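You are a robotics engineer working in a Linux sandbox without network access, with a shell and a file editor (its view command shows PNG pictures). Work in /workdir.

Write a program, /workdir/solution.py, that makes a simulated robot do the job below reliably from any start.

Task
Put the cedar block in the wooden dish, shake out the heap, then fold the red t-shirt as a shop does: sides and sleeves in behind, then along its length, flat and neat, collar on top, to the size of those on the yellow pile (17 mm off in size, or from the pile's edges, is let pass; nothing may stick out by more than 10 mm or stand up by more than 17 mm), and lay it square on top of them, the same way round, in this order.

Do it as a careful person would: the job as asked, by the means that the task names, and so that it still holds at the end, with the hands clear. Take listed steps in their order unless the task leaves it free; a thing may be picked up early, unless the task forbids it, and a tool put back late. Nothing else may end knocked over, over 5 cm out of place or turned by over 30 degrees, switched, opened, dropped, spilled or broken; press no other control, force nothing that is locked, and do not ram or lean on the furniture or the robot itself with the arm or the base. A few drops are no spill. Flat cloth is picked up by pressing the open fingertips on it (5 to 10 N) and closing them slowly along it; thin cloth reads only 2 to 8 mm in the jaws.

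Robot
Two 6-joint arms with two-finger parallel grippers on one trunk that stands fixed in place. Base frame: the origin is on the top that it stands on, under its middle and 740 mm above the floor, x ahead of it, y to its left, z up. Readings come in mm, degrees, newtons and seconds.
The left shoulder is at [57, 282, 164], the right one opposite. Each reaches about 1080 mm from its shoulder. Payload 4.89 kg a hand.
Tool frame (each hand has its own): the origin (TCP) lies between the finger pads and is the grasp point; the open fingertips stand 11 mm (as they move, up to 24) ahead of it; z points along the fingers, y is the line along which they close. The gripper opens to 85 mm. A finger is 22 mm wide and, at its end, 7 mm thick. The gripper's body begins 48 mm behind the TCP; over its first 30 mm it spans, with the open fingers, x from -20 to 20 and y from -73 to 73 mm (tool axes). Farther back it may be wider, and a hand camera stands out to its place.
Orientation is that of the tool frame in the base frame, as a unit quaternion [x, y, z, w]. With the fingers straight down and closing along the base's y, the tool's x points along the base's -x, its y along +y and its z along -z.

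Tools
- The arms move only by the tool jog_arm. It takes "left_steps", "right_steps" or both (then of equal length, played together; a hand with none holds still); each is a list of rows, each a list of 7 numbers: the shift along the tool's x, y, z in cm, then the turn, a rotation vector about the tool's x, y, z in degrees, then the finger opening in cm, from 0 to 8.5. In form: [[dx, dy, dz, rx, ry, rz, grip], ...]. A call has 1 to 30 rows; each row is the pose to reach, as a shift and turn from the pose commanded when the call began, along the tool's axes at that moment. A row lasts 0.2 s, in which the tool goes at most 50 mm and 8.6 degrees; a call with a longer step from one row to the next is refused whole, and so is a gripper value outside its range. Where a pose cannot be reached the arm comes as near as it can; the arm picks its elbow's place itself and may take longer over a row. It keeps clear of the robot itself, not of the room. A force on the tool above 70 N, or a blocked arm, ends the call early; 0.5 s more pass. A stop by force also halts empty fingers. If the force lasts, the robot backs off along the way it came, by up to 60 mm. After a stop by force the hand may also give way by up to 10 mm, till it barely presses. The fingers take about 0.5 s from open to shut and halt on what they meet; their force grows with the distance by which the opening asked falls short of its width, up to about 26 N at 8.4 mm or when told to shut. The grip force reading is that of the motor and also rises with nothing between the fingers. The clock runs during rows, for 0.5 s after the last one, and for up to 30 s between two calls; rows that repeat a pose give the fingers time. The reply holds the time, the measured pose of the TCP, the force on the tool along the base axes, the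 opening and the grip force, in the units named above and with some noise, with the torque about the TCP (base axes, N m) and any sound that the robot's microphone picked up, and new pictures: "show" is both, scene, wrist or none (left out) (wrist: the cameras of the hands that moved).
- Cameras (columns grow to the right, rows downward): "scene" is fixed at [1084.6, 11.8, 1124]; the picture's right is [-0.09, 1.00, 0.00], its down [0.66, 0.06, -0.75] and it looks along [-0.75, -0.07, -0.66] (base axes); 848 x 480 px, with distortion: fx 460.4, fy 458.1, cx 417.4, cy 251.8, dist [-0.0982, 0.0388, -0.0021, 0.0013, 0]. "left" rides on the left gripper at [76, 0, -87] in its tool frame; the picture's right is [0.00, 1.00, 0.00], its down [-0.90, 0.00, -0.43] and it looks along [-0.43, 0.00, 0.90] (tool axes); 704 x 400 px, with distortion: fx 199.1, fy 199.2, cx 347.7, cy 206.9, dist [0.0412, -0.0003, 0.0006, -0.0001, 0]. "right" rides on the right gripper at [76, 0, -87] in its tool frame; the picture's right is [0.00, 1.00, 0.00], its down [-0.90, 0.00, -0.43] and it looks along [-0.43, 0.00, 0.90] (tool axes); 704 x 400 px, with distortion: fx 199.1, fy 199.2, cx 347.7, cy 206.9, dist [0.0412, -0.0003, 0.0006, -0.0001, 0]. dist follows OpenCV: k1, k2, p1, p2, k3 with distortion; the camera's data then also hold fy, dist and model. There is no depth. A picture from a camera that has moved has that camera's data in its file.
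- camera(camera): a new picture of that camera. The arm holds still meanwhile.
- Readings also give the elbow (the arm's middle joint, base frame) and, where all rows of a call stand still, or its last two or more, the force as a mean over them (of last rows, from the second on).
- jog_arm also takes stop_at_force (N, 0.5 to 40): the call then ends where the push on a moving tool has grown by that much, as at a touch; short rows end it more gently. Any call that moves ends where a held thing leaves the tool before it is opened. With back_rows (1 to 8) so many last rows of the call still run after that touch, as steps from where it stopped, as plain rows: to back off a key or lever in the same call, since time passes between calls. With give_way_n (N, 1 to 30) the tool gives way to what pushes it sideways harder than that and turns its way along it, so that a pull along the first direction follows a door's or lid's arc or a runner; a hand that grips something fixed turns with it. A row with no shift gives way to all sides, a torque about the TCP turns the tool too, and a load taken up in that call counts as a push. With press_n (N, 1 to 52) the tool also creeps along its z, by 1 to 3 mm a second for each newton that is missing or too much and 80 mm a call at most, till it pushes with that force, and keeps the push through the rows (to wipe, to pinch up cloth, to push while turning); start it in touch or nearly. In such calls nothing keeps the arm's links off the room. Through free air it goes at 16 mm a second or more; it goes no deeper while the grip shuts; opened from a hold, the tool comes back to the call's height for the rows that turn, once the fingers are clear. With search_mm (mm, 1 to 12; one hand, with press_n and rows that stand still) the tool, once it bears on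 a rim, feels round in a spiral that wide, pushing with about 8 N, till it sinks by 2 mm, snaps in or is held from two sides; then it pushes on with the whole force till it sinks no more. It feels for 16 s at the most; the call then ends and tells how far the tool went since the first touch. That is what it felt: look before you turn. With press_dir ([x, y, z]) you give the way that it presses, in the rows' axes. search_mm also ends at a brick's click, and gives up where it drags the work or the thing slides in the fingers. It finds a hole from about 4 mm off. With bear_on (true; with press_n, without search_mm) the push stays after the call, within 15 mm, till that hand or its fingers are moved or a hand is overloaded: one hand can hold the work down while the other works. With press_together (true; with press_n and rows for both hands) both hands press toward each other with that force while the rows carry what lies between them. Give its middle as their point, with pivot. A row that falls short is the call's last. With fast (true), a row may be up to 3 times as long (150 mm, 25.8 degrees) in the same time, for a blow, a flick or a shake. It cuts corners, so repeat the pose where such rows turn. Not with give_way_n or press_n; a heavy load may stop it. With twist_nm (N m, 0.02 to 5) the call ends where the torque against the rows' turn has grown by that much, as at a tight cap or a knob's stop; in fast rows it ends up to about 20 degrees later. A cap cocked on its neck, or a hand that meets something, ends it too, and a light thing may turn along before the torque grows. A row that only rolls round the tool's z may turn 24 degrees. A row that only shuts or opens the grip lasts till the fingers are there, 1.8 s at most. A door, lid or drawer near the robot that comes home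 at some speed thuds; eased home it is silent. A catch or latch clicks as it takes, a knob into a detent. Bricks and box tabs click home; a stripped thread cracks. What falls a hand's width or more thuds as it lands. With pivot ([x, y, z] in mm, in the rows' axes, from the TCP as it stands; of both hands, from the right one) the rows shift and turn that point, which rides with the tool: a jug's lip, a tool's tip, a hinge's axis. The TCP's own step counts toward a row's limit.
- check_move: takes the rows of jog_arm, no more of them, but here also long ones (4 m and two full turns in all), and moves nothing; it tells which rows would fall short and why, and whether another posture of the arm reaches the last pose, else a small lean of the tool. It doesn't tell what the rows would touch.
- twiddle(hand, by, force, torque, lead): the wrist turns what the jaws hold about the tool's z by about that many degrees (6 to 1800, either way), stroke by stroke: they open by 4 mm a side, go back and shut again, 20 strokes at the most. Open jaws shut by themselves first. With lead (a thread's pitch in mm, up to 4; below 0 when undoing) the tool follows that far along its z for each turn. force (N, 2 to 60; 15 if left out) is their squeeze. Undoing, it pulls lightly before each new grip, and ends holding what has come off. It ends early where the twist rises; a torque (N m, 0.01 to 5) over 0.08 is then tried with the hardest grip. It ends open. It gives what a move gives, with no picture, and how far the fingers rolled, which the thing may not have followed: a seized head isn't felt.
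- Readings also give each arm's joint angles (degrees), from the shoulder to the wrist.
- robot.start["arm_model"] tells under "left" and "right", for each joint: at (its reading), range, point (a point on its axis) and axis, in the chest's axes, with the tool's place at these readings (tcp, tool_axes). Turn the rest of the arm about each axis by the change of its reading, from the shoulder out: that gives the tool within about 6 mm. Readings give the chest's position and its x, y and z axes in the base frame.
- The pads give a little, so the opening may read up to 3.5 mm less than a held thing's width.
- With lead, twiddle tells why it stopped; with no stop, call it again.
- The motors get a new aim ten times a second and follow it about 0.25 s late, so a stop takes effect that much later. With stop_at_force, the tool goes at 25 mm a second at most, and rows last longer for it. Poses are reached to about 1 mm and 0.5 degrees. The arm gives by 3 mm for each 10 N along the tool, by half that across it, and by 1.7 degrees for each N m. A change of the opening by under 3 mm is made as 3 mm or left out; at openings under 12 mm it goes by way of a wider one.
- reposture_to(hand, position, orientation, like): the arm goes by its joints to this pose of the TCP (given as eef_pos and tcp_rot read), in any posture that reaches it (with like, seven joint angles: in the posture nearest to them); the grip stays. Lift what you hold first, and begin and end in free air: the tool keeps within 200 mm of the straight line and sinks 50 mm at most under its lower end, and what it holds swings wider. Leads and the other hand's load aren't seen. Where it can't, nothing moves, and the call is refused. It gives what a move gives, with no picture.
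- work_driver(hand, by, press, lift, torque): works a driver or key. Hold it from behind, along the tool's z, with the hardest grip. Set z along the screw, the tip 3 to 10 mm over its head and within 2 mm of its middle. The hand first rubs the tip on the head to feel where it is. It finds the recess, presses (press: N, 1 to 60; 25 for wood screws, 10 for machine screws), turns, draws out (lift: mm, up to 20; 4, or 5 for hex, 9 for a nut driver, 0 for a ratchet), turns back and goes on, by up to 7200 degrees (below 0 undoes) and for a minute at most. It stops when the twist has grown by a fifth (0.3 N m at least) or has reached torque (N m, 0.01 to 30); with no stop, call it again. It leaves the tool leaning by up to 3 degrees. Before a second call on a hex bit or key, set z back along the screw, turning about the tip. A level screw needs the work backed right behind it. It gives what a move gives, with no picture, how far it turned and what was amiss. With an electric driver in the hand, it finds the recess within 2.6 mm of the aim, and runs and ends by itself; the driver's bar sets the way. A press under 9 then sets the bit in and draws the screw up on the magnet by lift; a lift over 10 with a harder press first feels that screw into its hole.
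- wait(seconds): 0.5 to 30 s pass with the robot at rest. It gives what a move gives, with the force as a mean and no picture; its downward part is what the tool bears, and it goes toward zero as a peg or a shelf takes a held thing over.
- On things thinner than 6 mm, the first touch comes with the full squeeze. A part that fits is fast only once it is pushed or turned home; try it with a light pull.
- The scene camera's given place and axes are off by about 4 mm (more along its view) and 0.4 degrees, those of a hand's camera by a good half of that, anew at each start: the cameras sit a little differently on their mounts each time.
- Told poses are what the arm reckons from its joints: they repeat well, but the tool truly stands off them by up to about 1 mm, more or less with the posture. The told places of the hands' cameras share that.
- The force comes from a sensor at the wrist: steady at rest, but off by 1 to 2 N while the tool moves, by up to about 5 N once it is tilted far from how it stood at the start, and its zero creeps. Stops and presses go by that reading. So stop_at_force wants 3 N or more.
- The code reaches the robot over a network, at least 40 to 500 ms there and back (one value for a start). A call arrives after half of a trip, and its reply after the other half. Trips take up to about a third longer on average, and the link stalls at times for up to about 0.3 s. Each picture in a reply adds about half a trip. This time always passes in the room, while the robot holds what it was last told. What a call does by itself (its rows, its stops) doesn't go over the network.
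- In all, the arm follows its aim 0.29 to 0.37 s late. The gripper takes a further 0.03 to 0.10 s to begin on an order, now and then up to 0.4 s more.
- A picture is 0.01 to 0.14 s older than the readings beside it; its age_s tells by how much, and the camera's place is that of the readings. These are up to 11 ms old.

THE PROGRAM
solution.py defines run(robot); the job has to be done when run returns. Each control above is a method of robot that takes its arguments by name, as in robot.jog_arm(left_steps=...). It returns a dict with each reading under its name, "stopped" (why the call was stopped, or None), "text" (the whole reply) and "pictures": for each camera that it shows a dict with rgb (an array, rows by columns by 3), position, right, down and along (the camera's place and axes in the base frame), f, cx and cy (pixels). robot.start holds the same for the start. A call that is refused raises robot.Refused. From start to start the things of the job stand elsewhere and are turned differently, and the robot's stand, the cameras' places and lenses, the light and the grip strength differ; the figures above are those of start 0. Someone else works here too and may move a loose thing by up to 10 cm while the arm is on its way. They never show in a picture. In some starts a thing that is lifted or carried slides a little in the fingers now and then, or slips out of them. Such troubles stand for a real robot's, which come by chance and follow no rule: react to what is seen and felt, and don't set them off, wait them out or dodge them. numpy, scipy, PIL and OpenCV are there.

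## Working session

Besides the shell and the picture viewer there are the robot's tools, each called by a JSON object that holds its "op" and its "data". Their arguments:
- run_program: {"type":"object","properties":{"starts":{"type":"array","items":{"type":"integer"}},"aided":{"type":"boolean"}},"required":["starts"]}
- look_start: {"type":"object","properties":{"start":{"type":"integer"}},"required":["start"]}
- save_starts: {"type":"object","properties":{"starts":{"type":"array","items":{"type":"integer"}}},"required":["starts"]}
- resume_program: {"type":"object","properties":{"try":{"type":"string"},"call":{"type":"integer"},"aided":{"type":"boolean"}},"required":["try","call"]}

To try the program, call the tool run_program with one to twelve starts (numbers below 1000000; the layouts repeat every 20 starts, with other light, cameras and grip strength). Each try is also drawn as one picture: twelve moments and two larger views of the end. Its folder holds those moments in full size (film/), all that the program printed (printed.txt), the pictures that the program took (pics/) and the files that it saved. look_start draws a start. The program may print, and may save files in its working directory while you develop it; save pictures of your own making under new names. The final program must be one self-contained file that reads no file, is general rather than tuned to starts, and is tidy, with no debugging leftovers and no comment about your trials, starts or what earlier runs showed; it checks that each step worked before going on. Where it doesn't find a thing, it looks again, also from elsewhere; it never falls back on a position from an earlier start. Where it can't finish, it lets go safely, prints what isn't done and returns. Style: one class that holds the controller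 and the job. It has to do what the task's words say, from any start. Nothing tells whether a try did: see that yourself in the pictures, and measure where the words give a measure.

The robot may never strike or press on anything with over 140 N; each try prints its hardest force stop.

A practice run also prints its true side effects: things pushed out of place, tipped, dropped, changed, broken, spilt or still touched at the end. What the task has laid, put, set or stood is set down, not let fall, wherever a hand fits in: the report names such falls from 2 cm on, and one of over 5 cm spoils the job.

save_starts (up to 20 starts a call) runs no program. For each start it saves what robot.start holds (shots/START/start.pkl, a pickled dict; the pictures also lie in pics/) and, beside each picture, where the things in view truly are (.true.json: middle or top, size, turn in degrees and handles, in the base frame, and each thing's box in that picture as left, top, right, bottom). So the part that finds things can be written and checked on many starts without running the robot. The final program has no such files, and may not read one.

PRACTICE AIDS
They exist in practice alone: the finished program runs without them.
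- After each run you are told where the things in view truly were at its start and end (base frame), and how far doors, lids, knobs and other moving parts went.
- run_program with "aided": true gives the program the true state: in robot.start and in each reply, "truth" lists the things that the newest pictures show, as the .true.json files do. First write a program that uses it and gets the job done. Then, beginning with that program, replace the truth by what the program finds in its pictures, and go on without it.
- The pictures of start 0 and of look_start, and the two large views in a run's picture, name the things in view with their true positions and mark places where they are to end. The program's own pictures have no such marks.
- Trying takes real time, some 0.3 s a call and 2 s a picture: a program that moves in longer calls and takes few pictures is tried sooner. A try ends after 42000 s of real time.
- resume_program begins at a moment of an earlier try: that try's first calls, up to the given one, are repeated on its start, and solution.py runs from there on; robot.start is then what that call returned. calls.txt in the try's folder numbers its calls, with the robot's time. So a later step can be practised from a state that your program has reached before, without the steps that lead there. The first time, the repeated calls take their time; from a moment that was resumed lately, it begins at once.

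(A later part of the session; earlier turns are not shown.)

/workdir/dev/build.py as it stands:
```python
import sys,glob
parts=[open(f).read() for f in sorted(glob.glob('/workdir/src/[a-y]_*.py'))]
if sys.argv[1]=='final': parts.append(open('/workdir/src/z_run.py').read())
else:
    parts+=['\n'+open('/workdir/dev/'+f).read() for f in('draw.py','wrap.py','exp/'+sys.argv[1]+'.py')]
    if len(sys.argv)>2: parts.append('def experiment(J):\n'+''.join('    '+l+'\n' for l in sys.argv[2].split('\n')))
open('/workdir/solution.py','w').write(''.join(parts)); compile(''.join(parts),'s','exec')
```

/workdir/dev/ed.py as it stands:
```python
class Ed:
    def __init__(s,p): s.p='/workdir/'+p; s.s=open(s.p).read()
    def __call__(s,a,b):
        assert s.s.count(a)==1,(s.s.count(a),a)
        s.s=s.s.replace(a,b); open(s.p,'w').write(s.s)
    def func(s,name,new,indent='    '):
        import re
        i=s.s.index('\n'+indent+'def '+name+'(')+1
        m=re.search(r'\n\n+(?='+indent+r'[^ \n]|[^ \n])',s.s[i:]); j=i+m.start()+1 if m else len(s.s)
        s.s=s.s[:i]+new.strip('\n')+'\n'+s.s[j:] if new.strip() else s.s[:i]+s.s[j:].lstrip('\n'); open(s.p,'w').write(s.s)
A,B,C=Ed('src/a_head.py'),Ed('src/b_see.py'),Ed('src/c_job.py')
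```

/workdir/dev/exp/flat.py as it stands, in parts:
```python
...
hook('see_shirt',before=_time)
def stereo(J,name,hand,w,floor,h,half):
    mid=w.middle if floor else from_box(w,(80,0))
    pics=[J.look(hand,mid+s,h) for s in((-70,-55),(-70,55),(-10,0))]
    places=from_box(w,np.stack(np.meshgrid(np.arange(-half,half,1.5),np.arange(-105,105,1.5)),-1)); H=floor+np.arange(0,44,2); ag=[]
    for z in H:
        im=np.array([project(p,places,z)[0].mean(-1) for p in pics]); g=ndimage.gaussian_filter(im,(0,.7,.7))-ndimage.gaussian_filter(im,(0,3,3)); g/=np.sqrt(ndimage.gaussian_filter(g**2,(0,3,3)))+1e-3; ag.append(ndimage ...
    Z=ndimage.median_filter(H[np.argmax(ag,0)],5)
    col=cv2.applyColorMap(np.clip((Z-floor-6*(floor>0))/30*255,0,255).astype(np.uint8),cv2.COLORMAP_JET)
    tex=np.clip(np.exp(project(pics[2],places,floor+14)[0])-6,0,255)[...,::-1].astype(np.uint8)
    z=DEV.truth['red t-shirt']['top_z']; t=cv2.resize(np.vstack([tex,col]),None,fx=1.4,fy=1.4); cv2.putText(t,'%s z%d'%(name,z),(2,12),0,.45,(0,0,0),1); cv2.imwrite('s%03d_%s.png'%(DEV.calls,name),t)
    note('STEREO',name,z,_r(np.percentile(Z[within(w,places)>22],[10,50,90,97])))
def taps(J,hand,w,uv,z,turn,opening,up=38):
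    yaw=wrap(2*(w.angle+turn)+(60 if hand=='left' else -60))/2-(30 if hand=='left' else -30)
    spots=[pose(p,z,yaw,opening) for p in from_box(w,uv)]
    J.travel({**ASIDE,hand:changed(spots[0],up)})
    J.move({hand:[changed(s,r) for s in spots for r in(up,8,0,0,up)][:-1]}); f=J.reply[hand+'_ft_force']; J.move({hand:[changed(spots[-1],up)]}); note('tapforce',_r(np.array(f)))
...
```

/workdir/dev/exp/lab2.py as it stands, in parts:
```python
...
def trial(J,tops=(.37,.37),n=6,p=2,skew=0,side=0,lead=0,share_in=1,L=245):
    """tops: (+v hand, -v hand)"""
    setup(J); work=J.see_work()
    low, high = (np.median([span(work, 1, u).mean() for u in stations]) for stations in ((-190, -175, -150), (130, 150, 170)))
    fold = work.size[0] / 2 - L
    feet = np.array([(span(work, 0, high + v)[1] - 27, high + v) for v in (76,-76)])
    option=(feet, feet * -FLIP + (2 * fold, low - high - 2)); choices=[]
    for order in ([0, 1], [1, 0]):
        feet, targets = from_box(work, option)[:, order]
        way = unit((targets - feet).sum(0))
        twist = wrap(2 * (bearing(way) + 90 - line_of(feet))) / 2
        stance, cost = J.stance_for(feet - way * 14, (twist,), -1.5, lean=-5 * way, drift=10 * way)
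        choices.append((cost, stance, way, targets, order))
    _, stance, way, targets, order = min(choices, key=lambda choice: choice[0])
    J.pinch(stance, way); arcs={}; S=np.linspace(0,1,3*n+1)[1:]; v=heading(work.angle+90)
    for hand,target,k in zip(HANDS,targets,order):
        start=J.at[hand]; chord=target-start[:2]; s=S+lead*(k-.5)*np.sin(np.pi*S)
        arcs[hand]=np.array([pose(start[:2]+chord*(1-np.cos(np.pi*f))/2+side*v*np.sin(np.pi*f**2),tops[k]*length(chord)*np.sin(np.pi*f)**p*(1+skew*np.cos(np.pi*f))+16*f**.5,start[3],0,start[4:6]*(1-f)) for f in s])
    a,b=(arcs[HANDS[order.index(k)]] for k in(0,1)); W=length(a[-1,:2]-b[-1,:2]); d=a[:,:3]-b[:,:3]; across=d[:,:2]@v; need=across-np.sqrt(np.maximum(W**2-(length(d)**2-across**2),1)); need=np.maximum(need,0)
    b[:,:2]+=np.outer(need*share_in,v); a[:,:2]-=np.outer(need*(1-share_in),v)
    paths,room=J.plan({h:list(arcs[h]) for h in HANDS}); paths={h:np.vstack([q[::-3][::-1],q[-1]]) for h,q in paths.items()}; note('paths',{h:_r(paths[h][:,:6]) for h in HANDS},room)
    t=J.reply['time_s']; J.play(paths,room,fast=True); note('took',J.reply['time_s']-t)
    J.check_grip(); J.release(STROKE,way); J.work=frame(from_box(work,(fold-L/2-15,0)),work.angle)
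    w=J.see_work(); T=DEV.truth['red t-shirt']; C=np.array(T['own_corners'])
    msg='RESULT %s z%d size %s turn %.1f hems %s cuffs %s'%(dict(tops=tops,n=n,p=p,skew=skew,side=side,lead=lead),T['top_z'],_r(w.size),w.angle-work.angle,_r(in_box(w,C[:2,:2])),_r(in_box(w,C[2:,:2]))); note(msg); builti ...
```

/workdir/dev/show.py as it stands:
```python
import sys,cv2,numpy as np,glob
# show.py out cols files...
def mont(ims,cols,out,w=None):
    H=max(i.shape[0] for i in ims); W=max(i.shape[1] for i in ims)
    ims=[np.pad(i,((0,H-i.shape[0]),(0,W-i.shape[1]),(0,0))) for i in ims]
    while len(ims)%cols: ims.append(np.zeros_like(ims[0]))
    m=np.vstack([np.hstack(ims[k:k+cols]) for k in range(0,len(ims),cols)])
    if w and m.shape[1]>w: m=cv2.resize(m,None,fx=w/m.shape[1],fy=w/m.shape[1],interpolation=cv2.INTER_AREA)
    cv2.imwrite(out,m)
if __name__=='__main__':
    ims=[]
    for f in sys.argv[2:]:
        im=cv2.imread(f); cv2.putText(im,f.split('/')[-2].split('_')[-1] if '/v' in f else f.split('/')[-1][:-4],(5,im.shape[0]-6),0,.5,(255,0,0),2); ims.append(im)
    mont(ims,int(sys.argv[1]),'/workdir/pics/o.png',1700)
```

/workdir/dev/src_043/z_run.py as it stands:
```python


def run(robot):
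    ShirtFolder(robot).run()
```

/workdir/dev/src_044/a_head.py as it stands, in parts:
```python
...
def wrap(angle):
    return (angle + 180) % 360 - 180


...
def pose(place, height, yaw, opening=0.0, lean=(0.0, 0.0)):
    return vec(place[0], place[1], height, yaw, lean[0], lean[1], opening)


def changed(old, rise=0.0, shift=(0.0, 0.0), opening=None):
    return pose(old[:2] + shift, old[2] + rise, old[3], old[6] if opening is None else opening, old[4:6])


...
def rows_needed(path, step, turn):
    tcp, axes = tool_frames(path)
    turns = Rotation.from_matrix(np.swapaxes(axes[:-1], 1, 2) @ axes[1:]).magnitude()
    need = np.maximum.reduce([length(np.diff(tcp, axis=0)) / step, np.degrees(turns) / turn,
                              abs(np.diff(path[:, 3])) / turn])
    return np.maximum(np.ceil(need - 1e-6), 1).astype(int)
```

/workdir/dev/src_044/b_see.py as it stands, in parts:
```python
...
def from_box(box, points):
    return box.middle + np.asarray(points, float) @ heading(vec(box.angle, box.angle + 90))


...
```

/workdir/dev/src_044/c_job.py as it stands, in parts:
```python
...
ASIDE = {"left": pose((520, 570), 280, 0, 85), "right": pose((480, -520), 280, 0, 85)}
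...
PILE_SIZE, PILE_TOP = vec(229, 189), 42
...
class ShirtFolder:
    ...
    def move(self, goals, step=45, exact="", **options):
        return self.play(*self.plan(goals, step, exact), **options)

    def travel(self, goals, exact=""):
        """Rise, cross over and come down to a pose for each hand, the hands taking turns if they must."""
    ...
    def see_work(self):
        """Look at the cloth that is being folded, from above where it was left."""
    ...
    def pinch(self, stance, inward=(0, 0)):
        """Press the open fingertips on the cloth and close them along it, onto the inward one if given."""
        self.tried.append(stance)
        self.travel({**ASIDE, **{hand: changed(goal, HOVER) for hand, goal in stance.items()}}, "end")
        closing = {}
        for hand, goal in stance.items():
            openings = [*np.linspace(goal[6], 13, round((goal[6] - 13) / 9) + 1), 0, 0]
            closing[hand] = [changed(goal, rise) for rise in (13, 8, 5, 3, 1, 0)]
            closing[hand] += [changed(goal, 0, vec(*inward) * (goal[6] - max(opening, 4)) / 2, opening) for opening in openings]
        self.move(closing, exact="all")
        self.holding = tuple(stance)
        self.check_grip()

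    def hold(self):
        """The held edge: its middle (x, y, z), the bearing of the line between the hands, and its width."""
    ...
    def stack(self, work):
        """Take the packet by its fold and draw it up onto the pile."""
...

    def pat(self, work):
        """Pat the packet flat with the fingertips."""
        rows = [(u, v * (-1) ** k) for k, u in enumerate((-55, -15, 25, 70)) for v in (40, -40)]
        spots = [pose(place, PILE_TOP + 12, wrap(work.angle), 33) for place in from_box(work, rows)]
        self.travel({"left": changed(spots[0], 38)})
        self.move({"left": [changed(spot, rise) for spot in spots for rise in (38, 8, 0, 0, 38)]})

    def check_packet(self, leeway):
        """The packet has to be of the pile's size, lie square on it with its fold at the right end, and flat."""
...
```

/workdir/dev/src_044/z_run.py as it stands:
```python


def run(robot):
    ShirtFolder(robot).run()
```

View /workdir/pics/o.png

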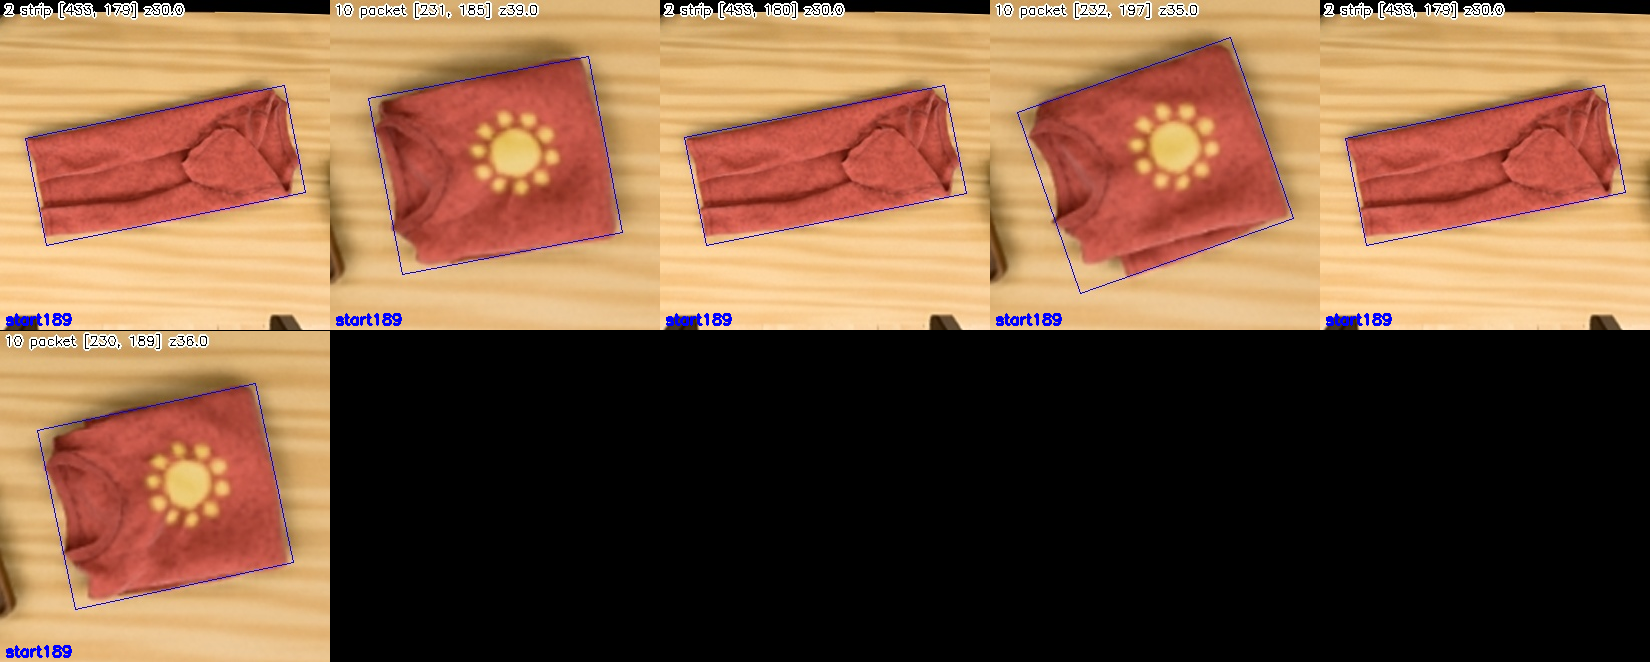

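```bash
cd /workdir; python3 - <<'E'
s=open('dev/exp/lab2.py').read()
s=s.replace("paths={h:np.vstack([q[::-3][::-1],q[-1]]) for h,q in paths.items()};","paths=quick(J,paths,reach);").replace("L=245):","L=245,reach=145):").replace("lead=lead)","lead=lead,reach=reach)").replace("n=6,","n=10,")
s+='''
def quick(J,paths,reach):
    paths={h:np.vstack([J.at[h],q]) for h,q in paths.items()}; keep=[len(paths['left'])-1]*2
    while keep[0]: keep.insert(0,next(i for i in range(keep[0]) if all(rows_needed(q[[i,keep[0]]],reach,24)==1 for q in paths.values())))
    return {h:q[keep[1:]] for h,q in paths.items()}
'''
open('dev/exp/lab2.py','w').write(s)
E
python3 dev/build.py lab2 "trial(J,tops=(.37,.37))"
```

```text
(no output)
```

{"op": "resume_program", "data": {"try": "044_start189", "call": 70, "aided": true}}

```text
start 189: the program ran to its end; ended at 251 s after 10 calls; force stops 0; side effects: none; picture: runs/053_start189/film.png
truly, at the start (base frame, mm): cedar block middle [458.0, 291.0, 51.0], turned 125.0 degrees; wooden dish top [445.0, -482.0, 5.0], turned 108.0 degrees; red t-shirt middle [153.0, 196.0, 31.0], its own corners (two of the hem, then the upper outer ends) [[217.0, 176.0, 2.0], [161.0, 191.0, 1.0], [153.0, 298.0, 1.0], [180.0, 107.0, 1.0]], the middle of its top edge [60.0, 237.0, 2.0], 21% lying open; folded child t-shirt middle [441.0, 285.0, 31.0], turned 111.0 degrees; folded child t-shirt middle [443.0, 289.0, 10.0], turned 110.0 degrees
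truly, at the end (base frame, mm): cedar block middle [447.0, -485.0, 14.0], turned -162.0 degrees; wooden dish top [445.0, -482.0, 5.0], turned 108.0 degrees; red t-shirt middle [386.0, -242.0, 14.0], its own corners (two of the hem, then the upper outer ends) [[437.0, -310.0, 9.0], [377.0, -315.0, 6.0], [442.0, -267.0, 26.0], [443.0, -256.0, 11.0]], the middle of its top edge [405.0, -362.0, 3.0], 28% lying open; folded child t-shirt middle [441.0, 285.0, 31.0], turned 111.0 degrees; folded child t-shirt middle [443.0, 289.0, 10.0], turned 110.0 degrees; wooden dish middle [445.0, -482.0, 12.0], turned 108.0 degrees
RESULT {'tops': (0.37, 0.37), 'n': 10, 'p': 2, 'skew': 0, 'side': 0, 'lead': 0, 'reach': 145} z36 size [239, 187] turn -0.7 hems [[-56, -39], [-49, 21]] cuffs [[-15, -52], [-4, -55]]
ok 250 139
```

```bash
cd /workdir; python3 dev/build.py lab2 "trial(J,tops=(.42,.29))"
```

```text
(no output)
```

{"op": "resume_program", "data": {"try": "044_start189", "call": 70, "aided": true}}

```text
start 189: the program ran to its end; ended at 251 s after 10 calls; force stops 0; side effects: none; picture: runs/054_start189/film.png
truly, at the start (base frame, mm): cedar block middle [458.0, 291.0, 51.0], turned 125.0 degrees; wooden dish top [445.0, -482.0, 5.0], turned 108.0 degrees; red t-shirt middle [153.0, 196.0, 31.0], its own corners (two of the hem, then the upper outer ends) [[217.0, 176.0, 2.0], [161.0, 191.0, 1.0], [153.0, 298.0, 1.0], [180.0, 107.0, 1.0]], the middle of its top edge [60.0, 237.0, 2.0], 21% lying open; folded child t-shirt middle [441.0, 285.0, 31.0], turned 111.0 degrees; folded child t-shirt middle [443.0, 289.0, 10.0], turned 110.0 degrees
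truly, at the end (base frame, mm): cedar block middle [447.0, -485.0, 14.0], turned -162.0 degrees; wooden dish top [445.0, -482.0, 5.0], turned 108.0 degrees; red t-shirt middle [390.0, -246.0, 14.0], its own corners (two of the hem, then the upper outer ends) [[439.0, -323.0, 10.0], [374.0, -323.0, 6.0], [450.0, -278.0, 15.0], [408.0, -270.0, 5.0]], the middle of its top edge [406.0, -362.0, 2.0], 27% lying open; folded child t-shirt middle [441.0, 285.0, 31.0], turned 111.0 degrees; folded child t-shirt middle [443.0, 289.0, 10.0], turned 110.0 degrees; wooden dish middle [445.0, -482.0, 12.0], turned 108.0 degrees
RESULT {'tops': (0.42, 0.29), 'n': 10, 'p': 2, 'skew': 0, 'side': 0, 'lead': 0, 'reach': 145} z38 size [234, 183] turn -2.8 hems [[-63, -36], [-53, 29]] cuffs [[-20, -53], [-6, -13]]
ok 250 135
```

```bash
cd /workdir; python3 dev/show.py 5 runs/05[3-9]_*/v01*_work.jpg; grep -hE "paths|took" runs/05[3-9]*/log.txt
```

```text
  5   238    58 paths {'left': [[416, 1, 104, -169, 0, 0], [439, -112, 157, -169, 0, 0], [462, -226, 109, -169, 0, 0], [478, -306, 16, -169, 0, 0], [478, -306, 16, -169, 0, 0]], 'right': [[266, -26, 107, 11, 0, -6], [290, -143, 161, 11, 8, -24], [314, -259, 112, 11, 0, -2], [330, -341, 16, 11, 0, 0], [330, -341, 16, 11, 0, 0]]} 10.134368896484375
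  6   241    96 took 2.5
  5   238    54 paths {'left': [[400, 80, 4, -169, 0, 8], [412, 0, 84, -169, 0, 0], [429, -114, 126, -169, 0, 0], [458, -227, 88, -169, 0, 0], [478, -306, 16, -169, 0, 0], [478, -306, 16, -169, 0, 0]], 'right': [[250, 55, 5, 11, -14, 0], [266, -26, 120, 11, 0, -6], [290, -143, 182, 11, 8, -24], [314, -259, 125, 11, 0, -2], [330, -341, 16, 11, 0, 0], [330, -341, 16, 11, 0, 0]]} 9.69549560546875
  6   241    90 took 2.5
```

View /workdir/pics/o.png

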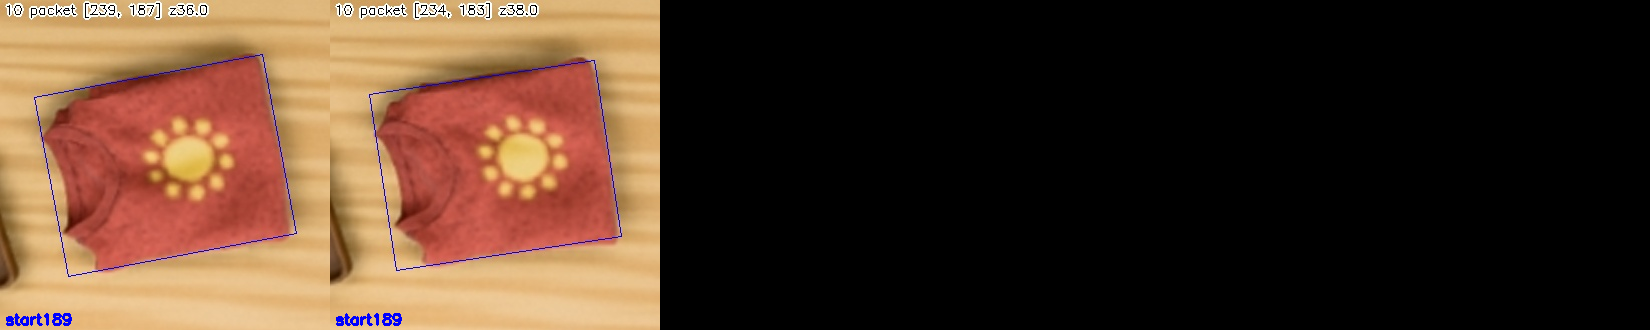

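```bash
cd /workdir; python3 dev/build.py lab2 "trial(J,tops=(.2,.2),reach=110)"
```

```text
(no output)
```

{"op": "resume_program", "data": {"try": "044_start189", "call": 70, "aided": true}}

```text
start 189: the program ran to its end; ended at 252 s after 10 calls; force stops 0; side effects: none; picture: runs/055_start189/film.png
truly, at the start (base frame, mm): cedar block middle [458.0, 291.0, 51.0], turned 125.0 degrees; wooden dish top [445.0, -482.0, 5.0], turned 108.0 degrees; red t-shirt middle [153.0, 196.0, 31.0], its own corners (two of the hem, then the upper outer ends) [[217.0, 176.0, 2.0], [161.0, 191.0, 1.0], [153.0, 298.0, 1.0], [180.0, 107.0, 1.0]], the middle of its top edge [60.0, 237.0, 2.0], 21% lying open; folded child t-shirt middle [441.0, 285.0, 31.0], turned 111.0 degrees; folded child t-shirt middle [443.0, 289.0, 10.0], turned 110.0 degrees
truly, at the end (base frame, mm): cedar block middle [447.0, -485.0, 14.0], turned -162.0 degrees; wooden dish top [445.0, -482.0, 5.0], turned 108.0 degrees; red t-shirt middle [388.0, -255.0, 13.0], its own corners (two of the hem, then the upper outer ends) [[444.0, -341.0, 9.0], [376.0, -345.0, 6.0], [452.0, -280.0, 17.0], [362.0, -281.0, 9.0]], the middle of its top edge [401.0, -356.0, 27.0], 26% lying open; folded child t-shirt middle [441.0, 285.0, 31.0], turned 111.0 degrees; folded child t-shirt middle [443.0, 289.0, 10.0], turned 110.0 degrees; wooden dish middle [445.0, -482.0, 12.0], turned 108.0 degrees
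RESULT {'tops': (0.2, 0.2), 'n': 10, 'p': 2, 'skew': 0, 'side': 0, 'lead': 0, 'reach': 110} z53 size [216, 186] turn -4.5 hems [[-79, -44], [-75, 24]] cuffs [[-19, -59], [-9, 30]]
ok 251 159
```

```bash
cd /workdir; python3 dev/build.py lab2 "trial(J,tops=(.36,.18),reach=50)"
```

```text
(no output)
```

{"op": "resume_program", "data": {"try": "044_start189", "call": 70, "aided": true}}

```text
start 189: the program ran to its end; ended at 253 s after 10 calls; force stops 0; side effects: none; picture: runs/056_start189/film.png
truly, at the start (base frame, mm): cedar block middle [458.0, 291.0, 51.0], turned 125.0 degrees; wooden dish top [445.0, -482.0, 5.0], turned 108.0 degrees; red t-shirt middle [153.0, 196.0, 31.0], its own corners (two of the hem, then the upper outer ends) [[217.0, 176.0, 2.0], [161.0, 191.0, 1.0], [153.0, 298.0, 1.0], [180.0, 107.0, 1.0]], the middle of its top edge [60.0, 237.0, 2.0], 21% lying open; folded child t-shirt middle [441.0, 285.0, 31.0], turned 111.0 degrees; folded child t-shirt middle [443.0, 289.0, 10.0], turned 110.0 degrees
truly, at the end (base frame, mm): cedar block middle [447.0, -485.0, 14.0], turned -162.0 degrees; wooden dish top [445.0, -482.0, 5.0], turned 108.0 degrees; red t-shirt middle [392.0, -250.0, 14.0], its own corners (two of the hem, then the upper outer ends) [[445.0, -326.0, 10.0], [381.0, -324.0, 5.0], [449.0, -289.0, 14.0], [359.0, -276.0, 10.0]], the middle of its top edge [403.0, -366.0, 3.0], 27% lying open; folded child t-shirt middle [441.0, 285.0, 31.0], turned 111.0 degrees; folded child t-shirt middle [443.0, 289.0, 10.0], turned 110.0 degrees; wooden dish middle [445.0, -482.0, 12.0], turned 108.0 degrees
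RESULT {'tops': (0.36, 0.18), 'n': 10, 'p': 2, 'skew': 0, 'side': 0, 'lead': 0, 'reach': 50} z38 size [236, 187] turn -5.9 hems [[-61, -42], [-53, 22]] cuffs [[-25, -49], [-3, 39]]
ok 252 187
```

```bash
cd /workdir; python3 dev/build.py lab2 "trial(J,tops=(.36,.16),p=1,reach=110)"
```

```text
(no output)
```

{"op": "resume_program", "data": {"try": "044_start189", "call": 70, "aided": true}}

```text
start 189: the program ran to its end; ended at 251 s after 10 calls; force stops 0; side effects: none; picture: runs/057_start189/film.png
truly, at the start (base frame, mm): cedar block middle [458.0, 291.0, 51.0], turned 125.0 degrees; wooden dish top [445.0, -482.0, 5.0], turned 108.0 degrees; red t-shirt middle [153.0, 196.0, 31.0], its own corners (two of the hem, then the upper outer ends) [[217.0, 176.0, 2.0], [161.0, 191.0, 1.0], [153.0, 298.0, 1.0], [180.0, 107.0, 1.0]], the middle of its top edge [60.0, 237.0, 2.0], 21% lying open; folded child t-shirt middle [441.0, 285.0, 31.0], turned 111.0 degrees; folded child t-shirt middle [443.0, 289.0, 10.0], turned 110.0 degrees
truly, at the end (base frame, mm): cedar block middle [447.0, -485.0, 14.0], turned -162.0 degrees; wooden dish top [445.0, -482.0, 5.0], turned 108.0 degrees; red t-shirt middle [390.0, -246.0, 14.0], its own corners (two of the hem, then the upper outer ends) [[445.0, -316.0, 9.0], [378.0, -315.0, 7.0], [446.0, -282.0, 13.0], [358.0, -268.0, 9.0]], the middle of its top edge [401.0, -360.0, 13.0], 27% lying open; folded child t-shirt middle [441.0, 285.0, 31.0], turned 111.0 degrees; folded child t-shirt middle [443.0, 289.0, 10.0], turned 110.0 degrees; wooden dish middle [445.0, -482.0, 12.0], turned 108.0 degrees
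RESULT {'tops': (0.36, 0.16), 'n': 10, 'p': 1, 'skew': 0, 'side': 0, 'lead': 0, 'reach': 110} z40 size [232, 184] turn -2.6 hems [[-62, -40], [-51, 26]] cuffs [[-28, -47], [-1, 38]]
ok 251 142
```

```bash
cd /workdir; python3 dev/show.py 5 runs/05[5-9]_*/v01*_work.jpg; grep -hE "paths|took" runs/05[5-9]*/log.txt
```

```text
  5   239    71 paths {'left': [[405, 55, 26, -168, 0, 6], [423, -34, 76, -168, 0, 0], [443, -132, 90, -168, 0, 0], [462, -226, 65, -168, 0, 0], [478, -305, 16, -168, 0, 0], [478, -305, 16, -168, 0, 0]], 'right': [[254, 31, 27, 12, -8, 0], [273, -61, 78, 12, 0, -6], [294, -163, 93, 12, 8, -14], [314, -260, 67, 12, 0, 0], [331, -343, 16, 12, 0, 0], [331, -343, 16, 12, 0, 0]]} 15.452880859375
  6   242   112 took 2.4000000000000057
  5   239    72 paths {'left': [[401, 71, 12, -168, 0, 8], [405, 44, 32, -168, 0, 2], [407, 16, 47, -168, 0, 0], [408, -9, 59, -168, 0, 0], [409, -36, 69, -168, 0, 0], [413, -76, 78, -168, 0, 0], [419, -116, 82, -168, 0, 0], [429, -156, 80, -168, 0, 0], [441, -194, 72, -168, 0, 0], [454, -227, 60, -168, 0, 0], [465, -257, 46, -168, 0, 0], [472, -280, 32, -168, 0, 0], [478, -305, 16, -168, 0, 0], [478, -305, 16, -168, 0, 0]], 'right': [[251, 48, 19, 12, -8, 0], [257, 20, 58, 12, -8, 0], [263, -8, 90, 12, -6, -2], [268, -33, 113, 12, 4, -8], [273, -61, 133, 12, 16, -16], [281, -101, 152, 12, 18, -24], [290, -142, 159, 12, 8, -24], [299, -184, 153, 12, 0, -18], [307, -224, 136, 12, 0, -10], [314, -260, 110, 12, 0, -2], [320, -292, 80, 12, 0, 0], [326, -316, 51, 12, 0, 0], [331, -343, 16, 12, 0, 0], [331, -343, 16, 12, 0, 0]]} 12.355293273925781
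  6   243   139 took 4.0
  5   238    59 paths {'left': [[399, 64, 32, -169, 0, 8], [401, -10, 62, -169, 0, 8], [408, -77, 72, -169, 0, 0], [430, -176, 72, -169, 0, 0], [458, -258, 56, -169, 0, 0], [478, -306, 16, -169, 0, 0], [478, -306, 16, -169, 0, 0]], 'right': [[253, 39, 65, 11, -8, 0], [268, -34, 131, 11, 4, -5], [282, -101, 153, 11, 18, -24], [302, -204, 151, 11, 0, -14], [320, -290, 112, 11, 0, 0], [330, -341, 16, 11, 0, 0], [330, -341, 16, 11, 0, 0]]} 11.949493408203125
  6   241   102 took 2.6999999999999886
```

View /workdir/pics/o.png

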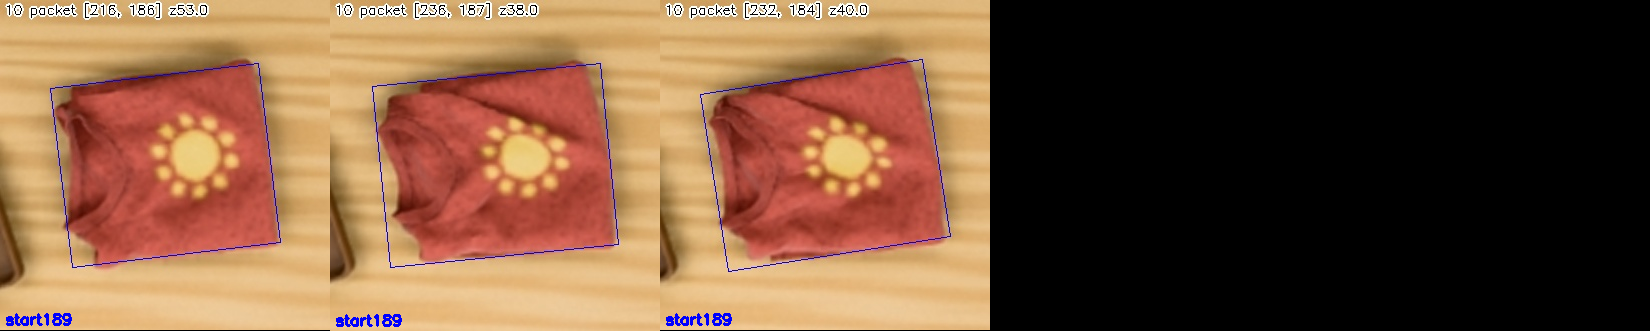

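```bash
cd /workdir; python3 - <<'E'
exec(open('/workdir/dev/ed.py').read())
C.func('pat','''    def pat(self, work):
        """Pat the packet flat with the fingertips, from its middle out to its two side folds."""
        edge = work.size[1] / 2 - 15
        places = [(u, v) for k, v in enumerate((-22, -48, -edge, 40, edge)) for u in (-62, -16, 30, 76)[::(-1) ** k]]
        spots = [pose(place, PILE_TOP + 6, wrap(work.angle) - 90, 18) for place in from_box(work, places)]
        self.travel({"left": changed(spots[0], 42), "right": ASIDE["right"]})
        self.move({"left": [changed(spot, rise) for spot in spots for rise in (42, 8, 0, 0, 42)]})
''')
C('''        self.move(closing, exact="all")
        self.holding = tuple(stance)
''','''        try:
            self.move(closing, exact="all")
        finally:
            self.holding = tuple(stance)
''')
s=open('dev/exp/flat.py').read()
open('dev/exp/lab2.py','a').write(s[s.index('def stereo'):s.index('def taps')]+'''
def finish(J):
    J.stack(J.work); w=J.see_work(); stereo(J,'raw','left',w,42,190,126); J.pat(w); stereo(J,'pat','left',w,42,190,126); J.check_packet(13)
''')
E
python3 dev/build.py lab2 "trial(J,tops=(.28,.17),p=1,reach=110); finish(J)"
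```

```text
(no output)
```

{"op": "resume_program", "data": {"try": "044_start189", "call": 70, "aided": true}}

```text
start 189: the program ran to its end; ended at 336 s after 41 calls; force stops 0; side effects: none; picture: runs/058_start189/film.png
truly, at the start (base frame, mm): cedar block middle [458.0, 291.0, 51.0], turned 125.0 degrees; wooden dish top [445.0, -482.0, 5.0], turned 108.0 degrees; red t-shirt middle [153.0, 196.0, 31.0], its own corners (two of the hem, then the upper outer ends) [[217.0, 176.0, 2.0], [161.0, 191.0, 1.0], [153.0, 298.0, 1.0], [180.0, 107.0, 1.0]], the middle of its top edge [60.0, 237.0, 2.0], 21% lying open; folded child t-shirt middle [441.0, 285.0, 31.0], turned 111.0 degrees; folded child t-shirt middle [443.0, 289.0, 10.0], turned 110.0 degrees
truly, at the end (base frame, mm): cedar block middle [447.0, -485.0, 14.0], turned -162.0 degrees; wooden dish top [445.0, -482.0, 5.0], turned 108.0 degrees; red t-shirt middle [450.0, 301.0, 52.0], its own corners (two of the hem, then the upper outer ends) [[374.0, 232.0, 51.0], [365.0, 301.0, 47.0], [432.0, 238.0, 57.0], [419.0, 319.0, 49.0]], the middle of its top edge [339.0, 272.0, 43.0], 29% lying open; folded child t-shirt middle [441.0, 285.0, 31.0], turned 111.0 degrees; folded child t-shirt middle [443.0, 289.0, 10.0], turned 110.0 degrees; wooden dish middle [445.0, -482.0, 12.0], turned 108.0 degrees
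RESULT {'tops': (0.28, 0.17), 'n': 10, 'p': 1, 'skew': 0, 'side': 0, 'lead': 0, 'reach': 110} z39 size [232, 184] turn -4.3 hems [[-64, -43], [-55, 26]] cuffs [[-18, -55], [3, 32]]
FAIL RuntimeError('the shirt does not lie square on the pile') 334 668
```

```bash
cd /workdir; python3 dev/build.py lab2 "trial(J,tops=(.37,.37),reach=110); finish(J)"
```

```text
(no output)
```

{"op": "resume_program", "data": {"try": "044_start189", "call": 70, "aided": true}}

```text
start 189: the program ran to its end; ended at 336 s after 41 calls; force stops 0; side effects: none; picture: runs/059_start189/film.png
truly, at the start (base frame, mm): cedar block middle [458.0, 291.0, 51.0], turned 125.0 degrees; wooden dish top [445.0, -482.0, 5.0], turned 108.0 degrees; red t-shirt middle [153.0, 196.0, 31.0], its own corners (two of the hem, then the upper outer ends) [[217.0, 176.0, 2.0], [161.0, 191.0, 1.0], [153.0, 298.0, 1.0], [180.0, 107.0, 1.0]], the middle of its top edge [60.0, 237.0, 2.0], 21% lying open; folded child t-shirt middle [441.0, 285.0, 31.0], turned 111.0 degrees; folded child t-shirt middle [443.0, 289.0, 10.0], turned 110.0 degrees
truly, at the end (base frame, mm): cedar block middle [447.0, -485.0, 14.0], turned -162.0 degrees; wooden dish top [445.0, -482.0, 5.0], turned 108.0 degrees; red t-shirt middle [451.0, 292.0, 52.0], its own corners (two of the hem, then the upper outer ends) [[398.0, 212.0, 49.0], [386.0, 278.0, 47.0], [431.0, 240.0, 62.0], [445.0, 221.0, 50.0]], the middle of its top edge [334.0, 262.0, 43.0], 31% lying open; folded child t-shirt middle [442.0, 285.0, 31.0], turned 111.0 degrees; folded child t-shirt middle [443.0, 289.0, 10.0], turned 110.0 degrees; wooden dish middle [445.0, -482.0, 12.0], turned 108.0 degrees
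RESULT {'tops': (0.37, 0.37), 'n': 10, 'p': 2, 'skew': 0, 'side': 0, 'lead': 0, 'reach': 110} z44 size [239, 182] turn -2.0 hems [[-45, -38], [-41, 18]] cuffs [[-14, -55], [-6, -49]]
FAIL RuntimeError('the shirt does not lie square on the pile') 335 657
```

```bash
cd /workdir; python3 dev/show.py 4 $(for r in 058 059; do ls runs/${r}_*/v010_work.jpg; ls runs/${r}_*/v*_work.jpg | tail -1; ls runs/${r}_*/s0*.png; done); grep -hE "STEREO|ONPILE|relief" runs/05[89]*/log.txt | cut -c1-260
```

```text
 20   284   446 work packet UP {'middle': [439, 294], 'angle': 16.8, 'size': [231, 193]} R [-95, -95, -96, -98, -98, -96, -96, -96] L [93, 96, 97, 97, 96, 97, 98, 99] ONPILE [4, -5, 18, -1] off [0, 12] turn -5.0 {'lies_open': 0.28, 'top_z': 78, 'own_corners': 
 26   291   453 STEREO raw 78.0 [60, 66, 72, 74]
 38   332   664 STEREO pat 71.0 [58, 62, 66, 68]
 40   334   667 work packet UP {'middle': [440, 293], 'angle': 17.9, 'size': [229, 197]} R [-99, -98, -99, -99, -98, -98, -97, -98] L [96, 101, 99, 99, 98, 99, 98, 100] ONPILE [4, -2, 19, -1] off [1, 10] turn -3.9 {'lies_open': 0.29, 'top_z': 71, 'own_corners'
 20   286   414 work packet UP {'middle': [441, 288], 'angle': 21.9, 'size': [233, 198]} R [-100, -99, -100, -100, -98, -95, -96, -96] L [103, 103, 100, 99, 98, 98, 97, 95] ONPILE [1, 1, 14, 0] off [0, 5] turn 0.1 {'lies_open': 0.3, 'top_z': 77, 'own_corners':
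 26   292   420 STEREO raw 77.0 [60, 66, 74, 78]
 38   332   654 STEREO pat 72.0 [58, 64, 70, 72]
 40   335   656 work packet UP {'middle': [440, 289], 'angle': 22.2, 'size': [235, 200]} R [-103, -104, -102, -101, -99, -95, -96, -97] L [102, 103, 102, 100, 98, 98, 96, 95] ONPILE [1, 3, 14, 3] off [-1, 6] turn 0.4 {'lies_open': 0.31, 'top_z': 72, 'own_corne
```

View /workdir/pics/o.png

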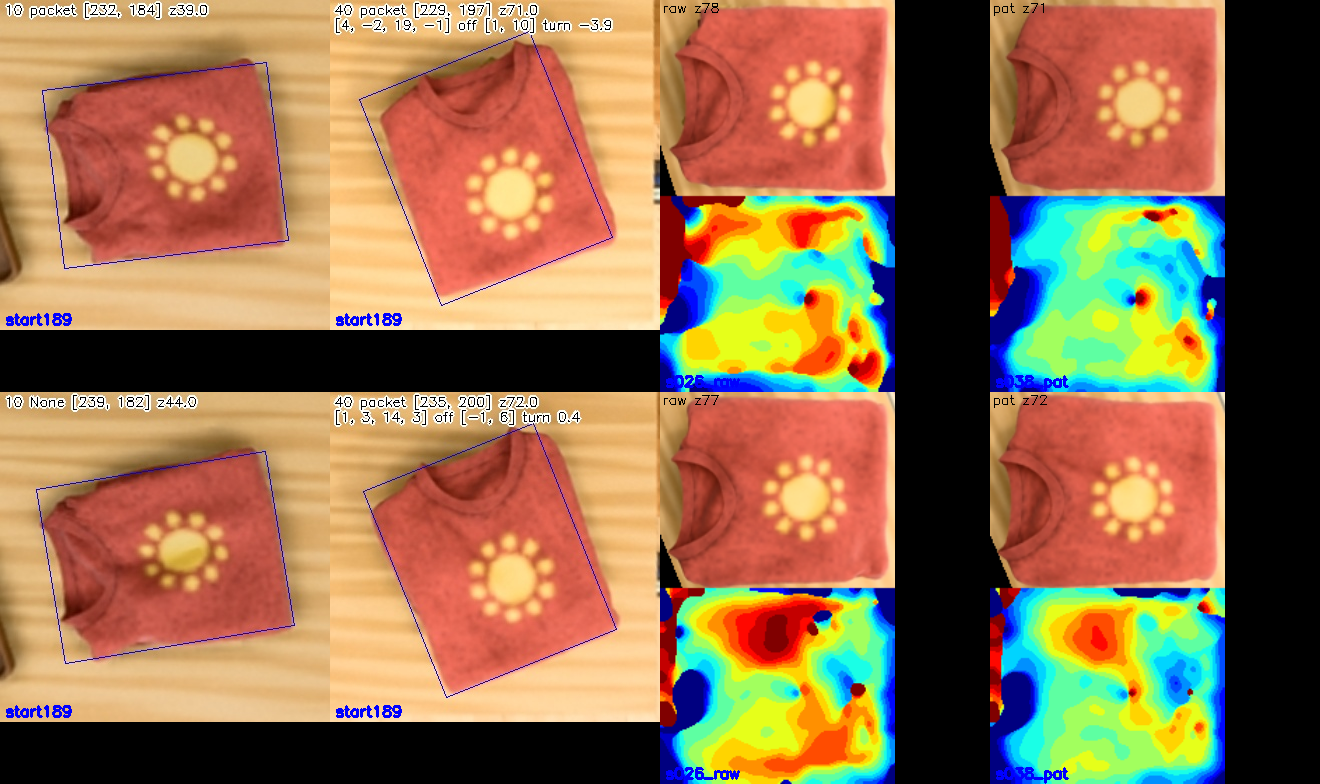

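```bash
cd /workdir; grep -h "work None" runs/04[2-4]*/log.txt runs/05*/log.txt | cut -c1-250; grep -hE "route|find_pile|pinched|release" runs/05[89]*/log.txt | cut -c1-500;  grep -hE "route" runs/044_start189/log.txt | cut -c1-500
```

```text
154   530  5809 work None dn {'middle': [247, -65], 'angle': 107.8, 'size': [436, 174]} R [-85, -88, -87, -86, -86, -86, -89, -87] L [82, 86, 87, 88, 90, 87, 87, 78]  {'lies_open': 0.5, 'top_z': 34, 'own_corners': [[346, -240, 8], [281, -261, 7], [26
195   672  6376 work None UP {'middle': [444, 263], 'angle': 4.5, 'size': [232, 203]} R [-108, -106, -103, -101, -101, -99, -99, -99] L [103, 103, 103, 101, 101, 98, 96, 92] ONPILE [-6, 3, 15, 6] off [-4, 9] turn 2.0 {'lies_open': 0.3, 'top_z': 76, '
187   556  5539 work None dn {'middle': [326, -162], 'angle': 119.9, 'size': [426, 275]} R [-87, -159, -132, -103, -142, -180, -149, -68] L [139, 138, 136, 137, 138, 137, 138, 139]  {'lies_open': 0.72, 'top_z': 36, 'own_corners': [[474, -277, 18], [3
196   637  6114 work None dn {'middle': [383, -35], 'angle': 108.0, 'size': [432, 273]} R [-56, -158, -150, -127, -96, -156, -159, -66] L [139, 137, 136, 136, 135, 136, 137, 144]  {'lies_open': 0.71, 'top_z': 35, 'own_corners': [[525, -162, 2], [404,
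 10   251   123 work None UP {'middle': [388, -259], 'angle': 99.5, 'size': [239, 182]} R [-93, -87, -85, -89, -93, -93, -95, -95] L [79, 82, 90, 90, 92, 94, 96, 98]  {'lies_open': 0.28, 'top_z': 44, 'own_corners': [[433, -297, 7], [377, -302, 6], [4
  5   238    50 pinched l[400, 81, -1, -169, -1, 5] o=4.4 F[-1, 3, 12] r[250, 56, -1, 11, -13, 3] o=4.8 F[0, 3, 9]
  6   241    84 release l[478, -306, 16, -169, 0, 0] o=3.6 F[-1, 1, 3] r[330, -341, 16, 11, 0, 0] o=4.8 F[0, 0, 2]
 12   253   123 find_pile {'middle': [443, 283], 'angle': 201.8, 'size': [220, 181]}
 15   265   186 pinched l[315, -189, 0, 8, -24, -3] o=7.6 F[0, 5, 14] r[450, -171, 0, 188, 0, 0] o=6.8 F[-1, 5, 17]
 15   265   186 route [383, -180, 0, 188, 136] [[377, -135, 45, 186], [368, -71, 85, 184], [328, 230, 105, 172], [350, 316, 105, 147], [383, 319, 105, 124], [428, 289, 120, 108], [457, 294, 136, 109], [493, 306, 112, 110], [521, 316, 74, 111], [528, 319, 62, 111], [527, 318, 54, 111]]
 17   278   408 release l[503, 382, 54, -69, 0, 0] o=5.2 F[0, -1, 8] r[552, 255, 54, 111, 0, 0] o=5.2 F[-1, 0, 2]
  5   238    52 pinched l[400, 81, -1, -169, -1, 5] o=4.4 F[-1, 3, 12] r[250, 56, -1, 11, -13, 3] o=4.8 F[0, 3, 9]
  6   241    88 release l[478, -306, 16, -169, 0, 0] o=3.6 F[0, 0, 2] r[330, -341, 16, 11, 0, 0] o=4.4 F[0, 1, 1]
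 12   253   125 find_pile {'middle': [443, 283], 'angle': 201.8, 'size': [220, 181]}
 15   265   187 pinched l[306, -181, 0, 11, -24, -5] o=4.0 F[-1, 4, 16] r[439, -154, 0, 191, 0, 0] o=7.6 F[-2, 4, 17]
 15   265   188 route [372, -168, 0, 191, 136] [[368, -123, 45, 189], [362, -58, 85, 187], [334, 232, 105, 174], [356, 318, 105, 149], [389, 321, 105, 125], [433, 291, 120, 110], [463, 297, 136, 111], [499, 308, 112, 112], [526, 318, 74, 112], [534, 321, 62, 112], [533, 320, 54, 112]]
 17   279   386 release l[507, 383, 54, -68, 0, 0] o=3.2 F[0, 0, 4] r[559, 257, 54, 112, 0, 0] o=6.8 F[0, -1, 1]
103   303  3521 route [371, -173, 0, 192, 136] [[367, -128, 45, 190], [360, -63, 85, 187], [330, 233, 105, 173], [354, 318, 105, 148], [387, 320, 105, 125], [431, 289, 120, 109], [460, 294, 136, 110], [497, 304, 112, 111], [525, 313, 74, 111], [532, 316, 62, 111], [531, 316, 54, 111]]
```

```bash
cd /workdir; python3 - <<'E'
exec(open('/workdir/dev/ed.py').read())
B("np.ptp(left) > 20","np.ptp(left) > 24")
E
cat dev/alldry.sh; sh dev/alldry.sh 5 | grep -v '\[\] \[ done'; python3 dev/build.py final; python3 -m pyflakes solution.py 2>&1 | head; cat src/z_run.py
```

```text
cd /workdir; python3 dev/build.py all; (timeout 560 python3 dev/dry.py "range(0,20,2)" ${1:-0} > /tmp/d0.txt 2>&1 &  timeout 560 python3 dev/dry.py "range(1,20,2)" ${1:-0} > /tmp/d1.txt 2>&1; wait); cat /tmp/d0.txt /tmp/d1.txt | tr -d "'," | paste - - | sed 's/move.*firs//' | cut -c1-200
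12 ok 323 9	    [oh270U HnU SnU TnU] [take draw open rela rela rela rela firs seco coll stac] [[153 -62 90] [282 -143 102]] [-8.5] [ setback: the arms have no room for a move  done]
14 ok 250 7	    [oF270d TfU] [take draw open rela firs seco coll stac] [[118 -50 84] [212 -109 108]] [-0.5] [ done]
18 ok 293 7	    [oF270d SfU TnU] [take draw open rela rela firs seco coll stac] [[153 -62 90] [282 -120 102]] [-5.9] [ done]
python3.13: No module named pyflakes


def run(robot):
    ShirtFolder(robot).run()
```

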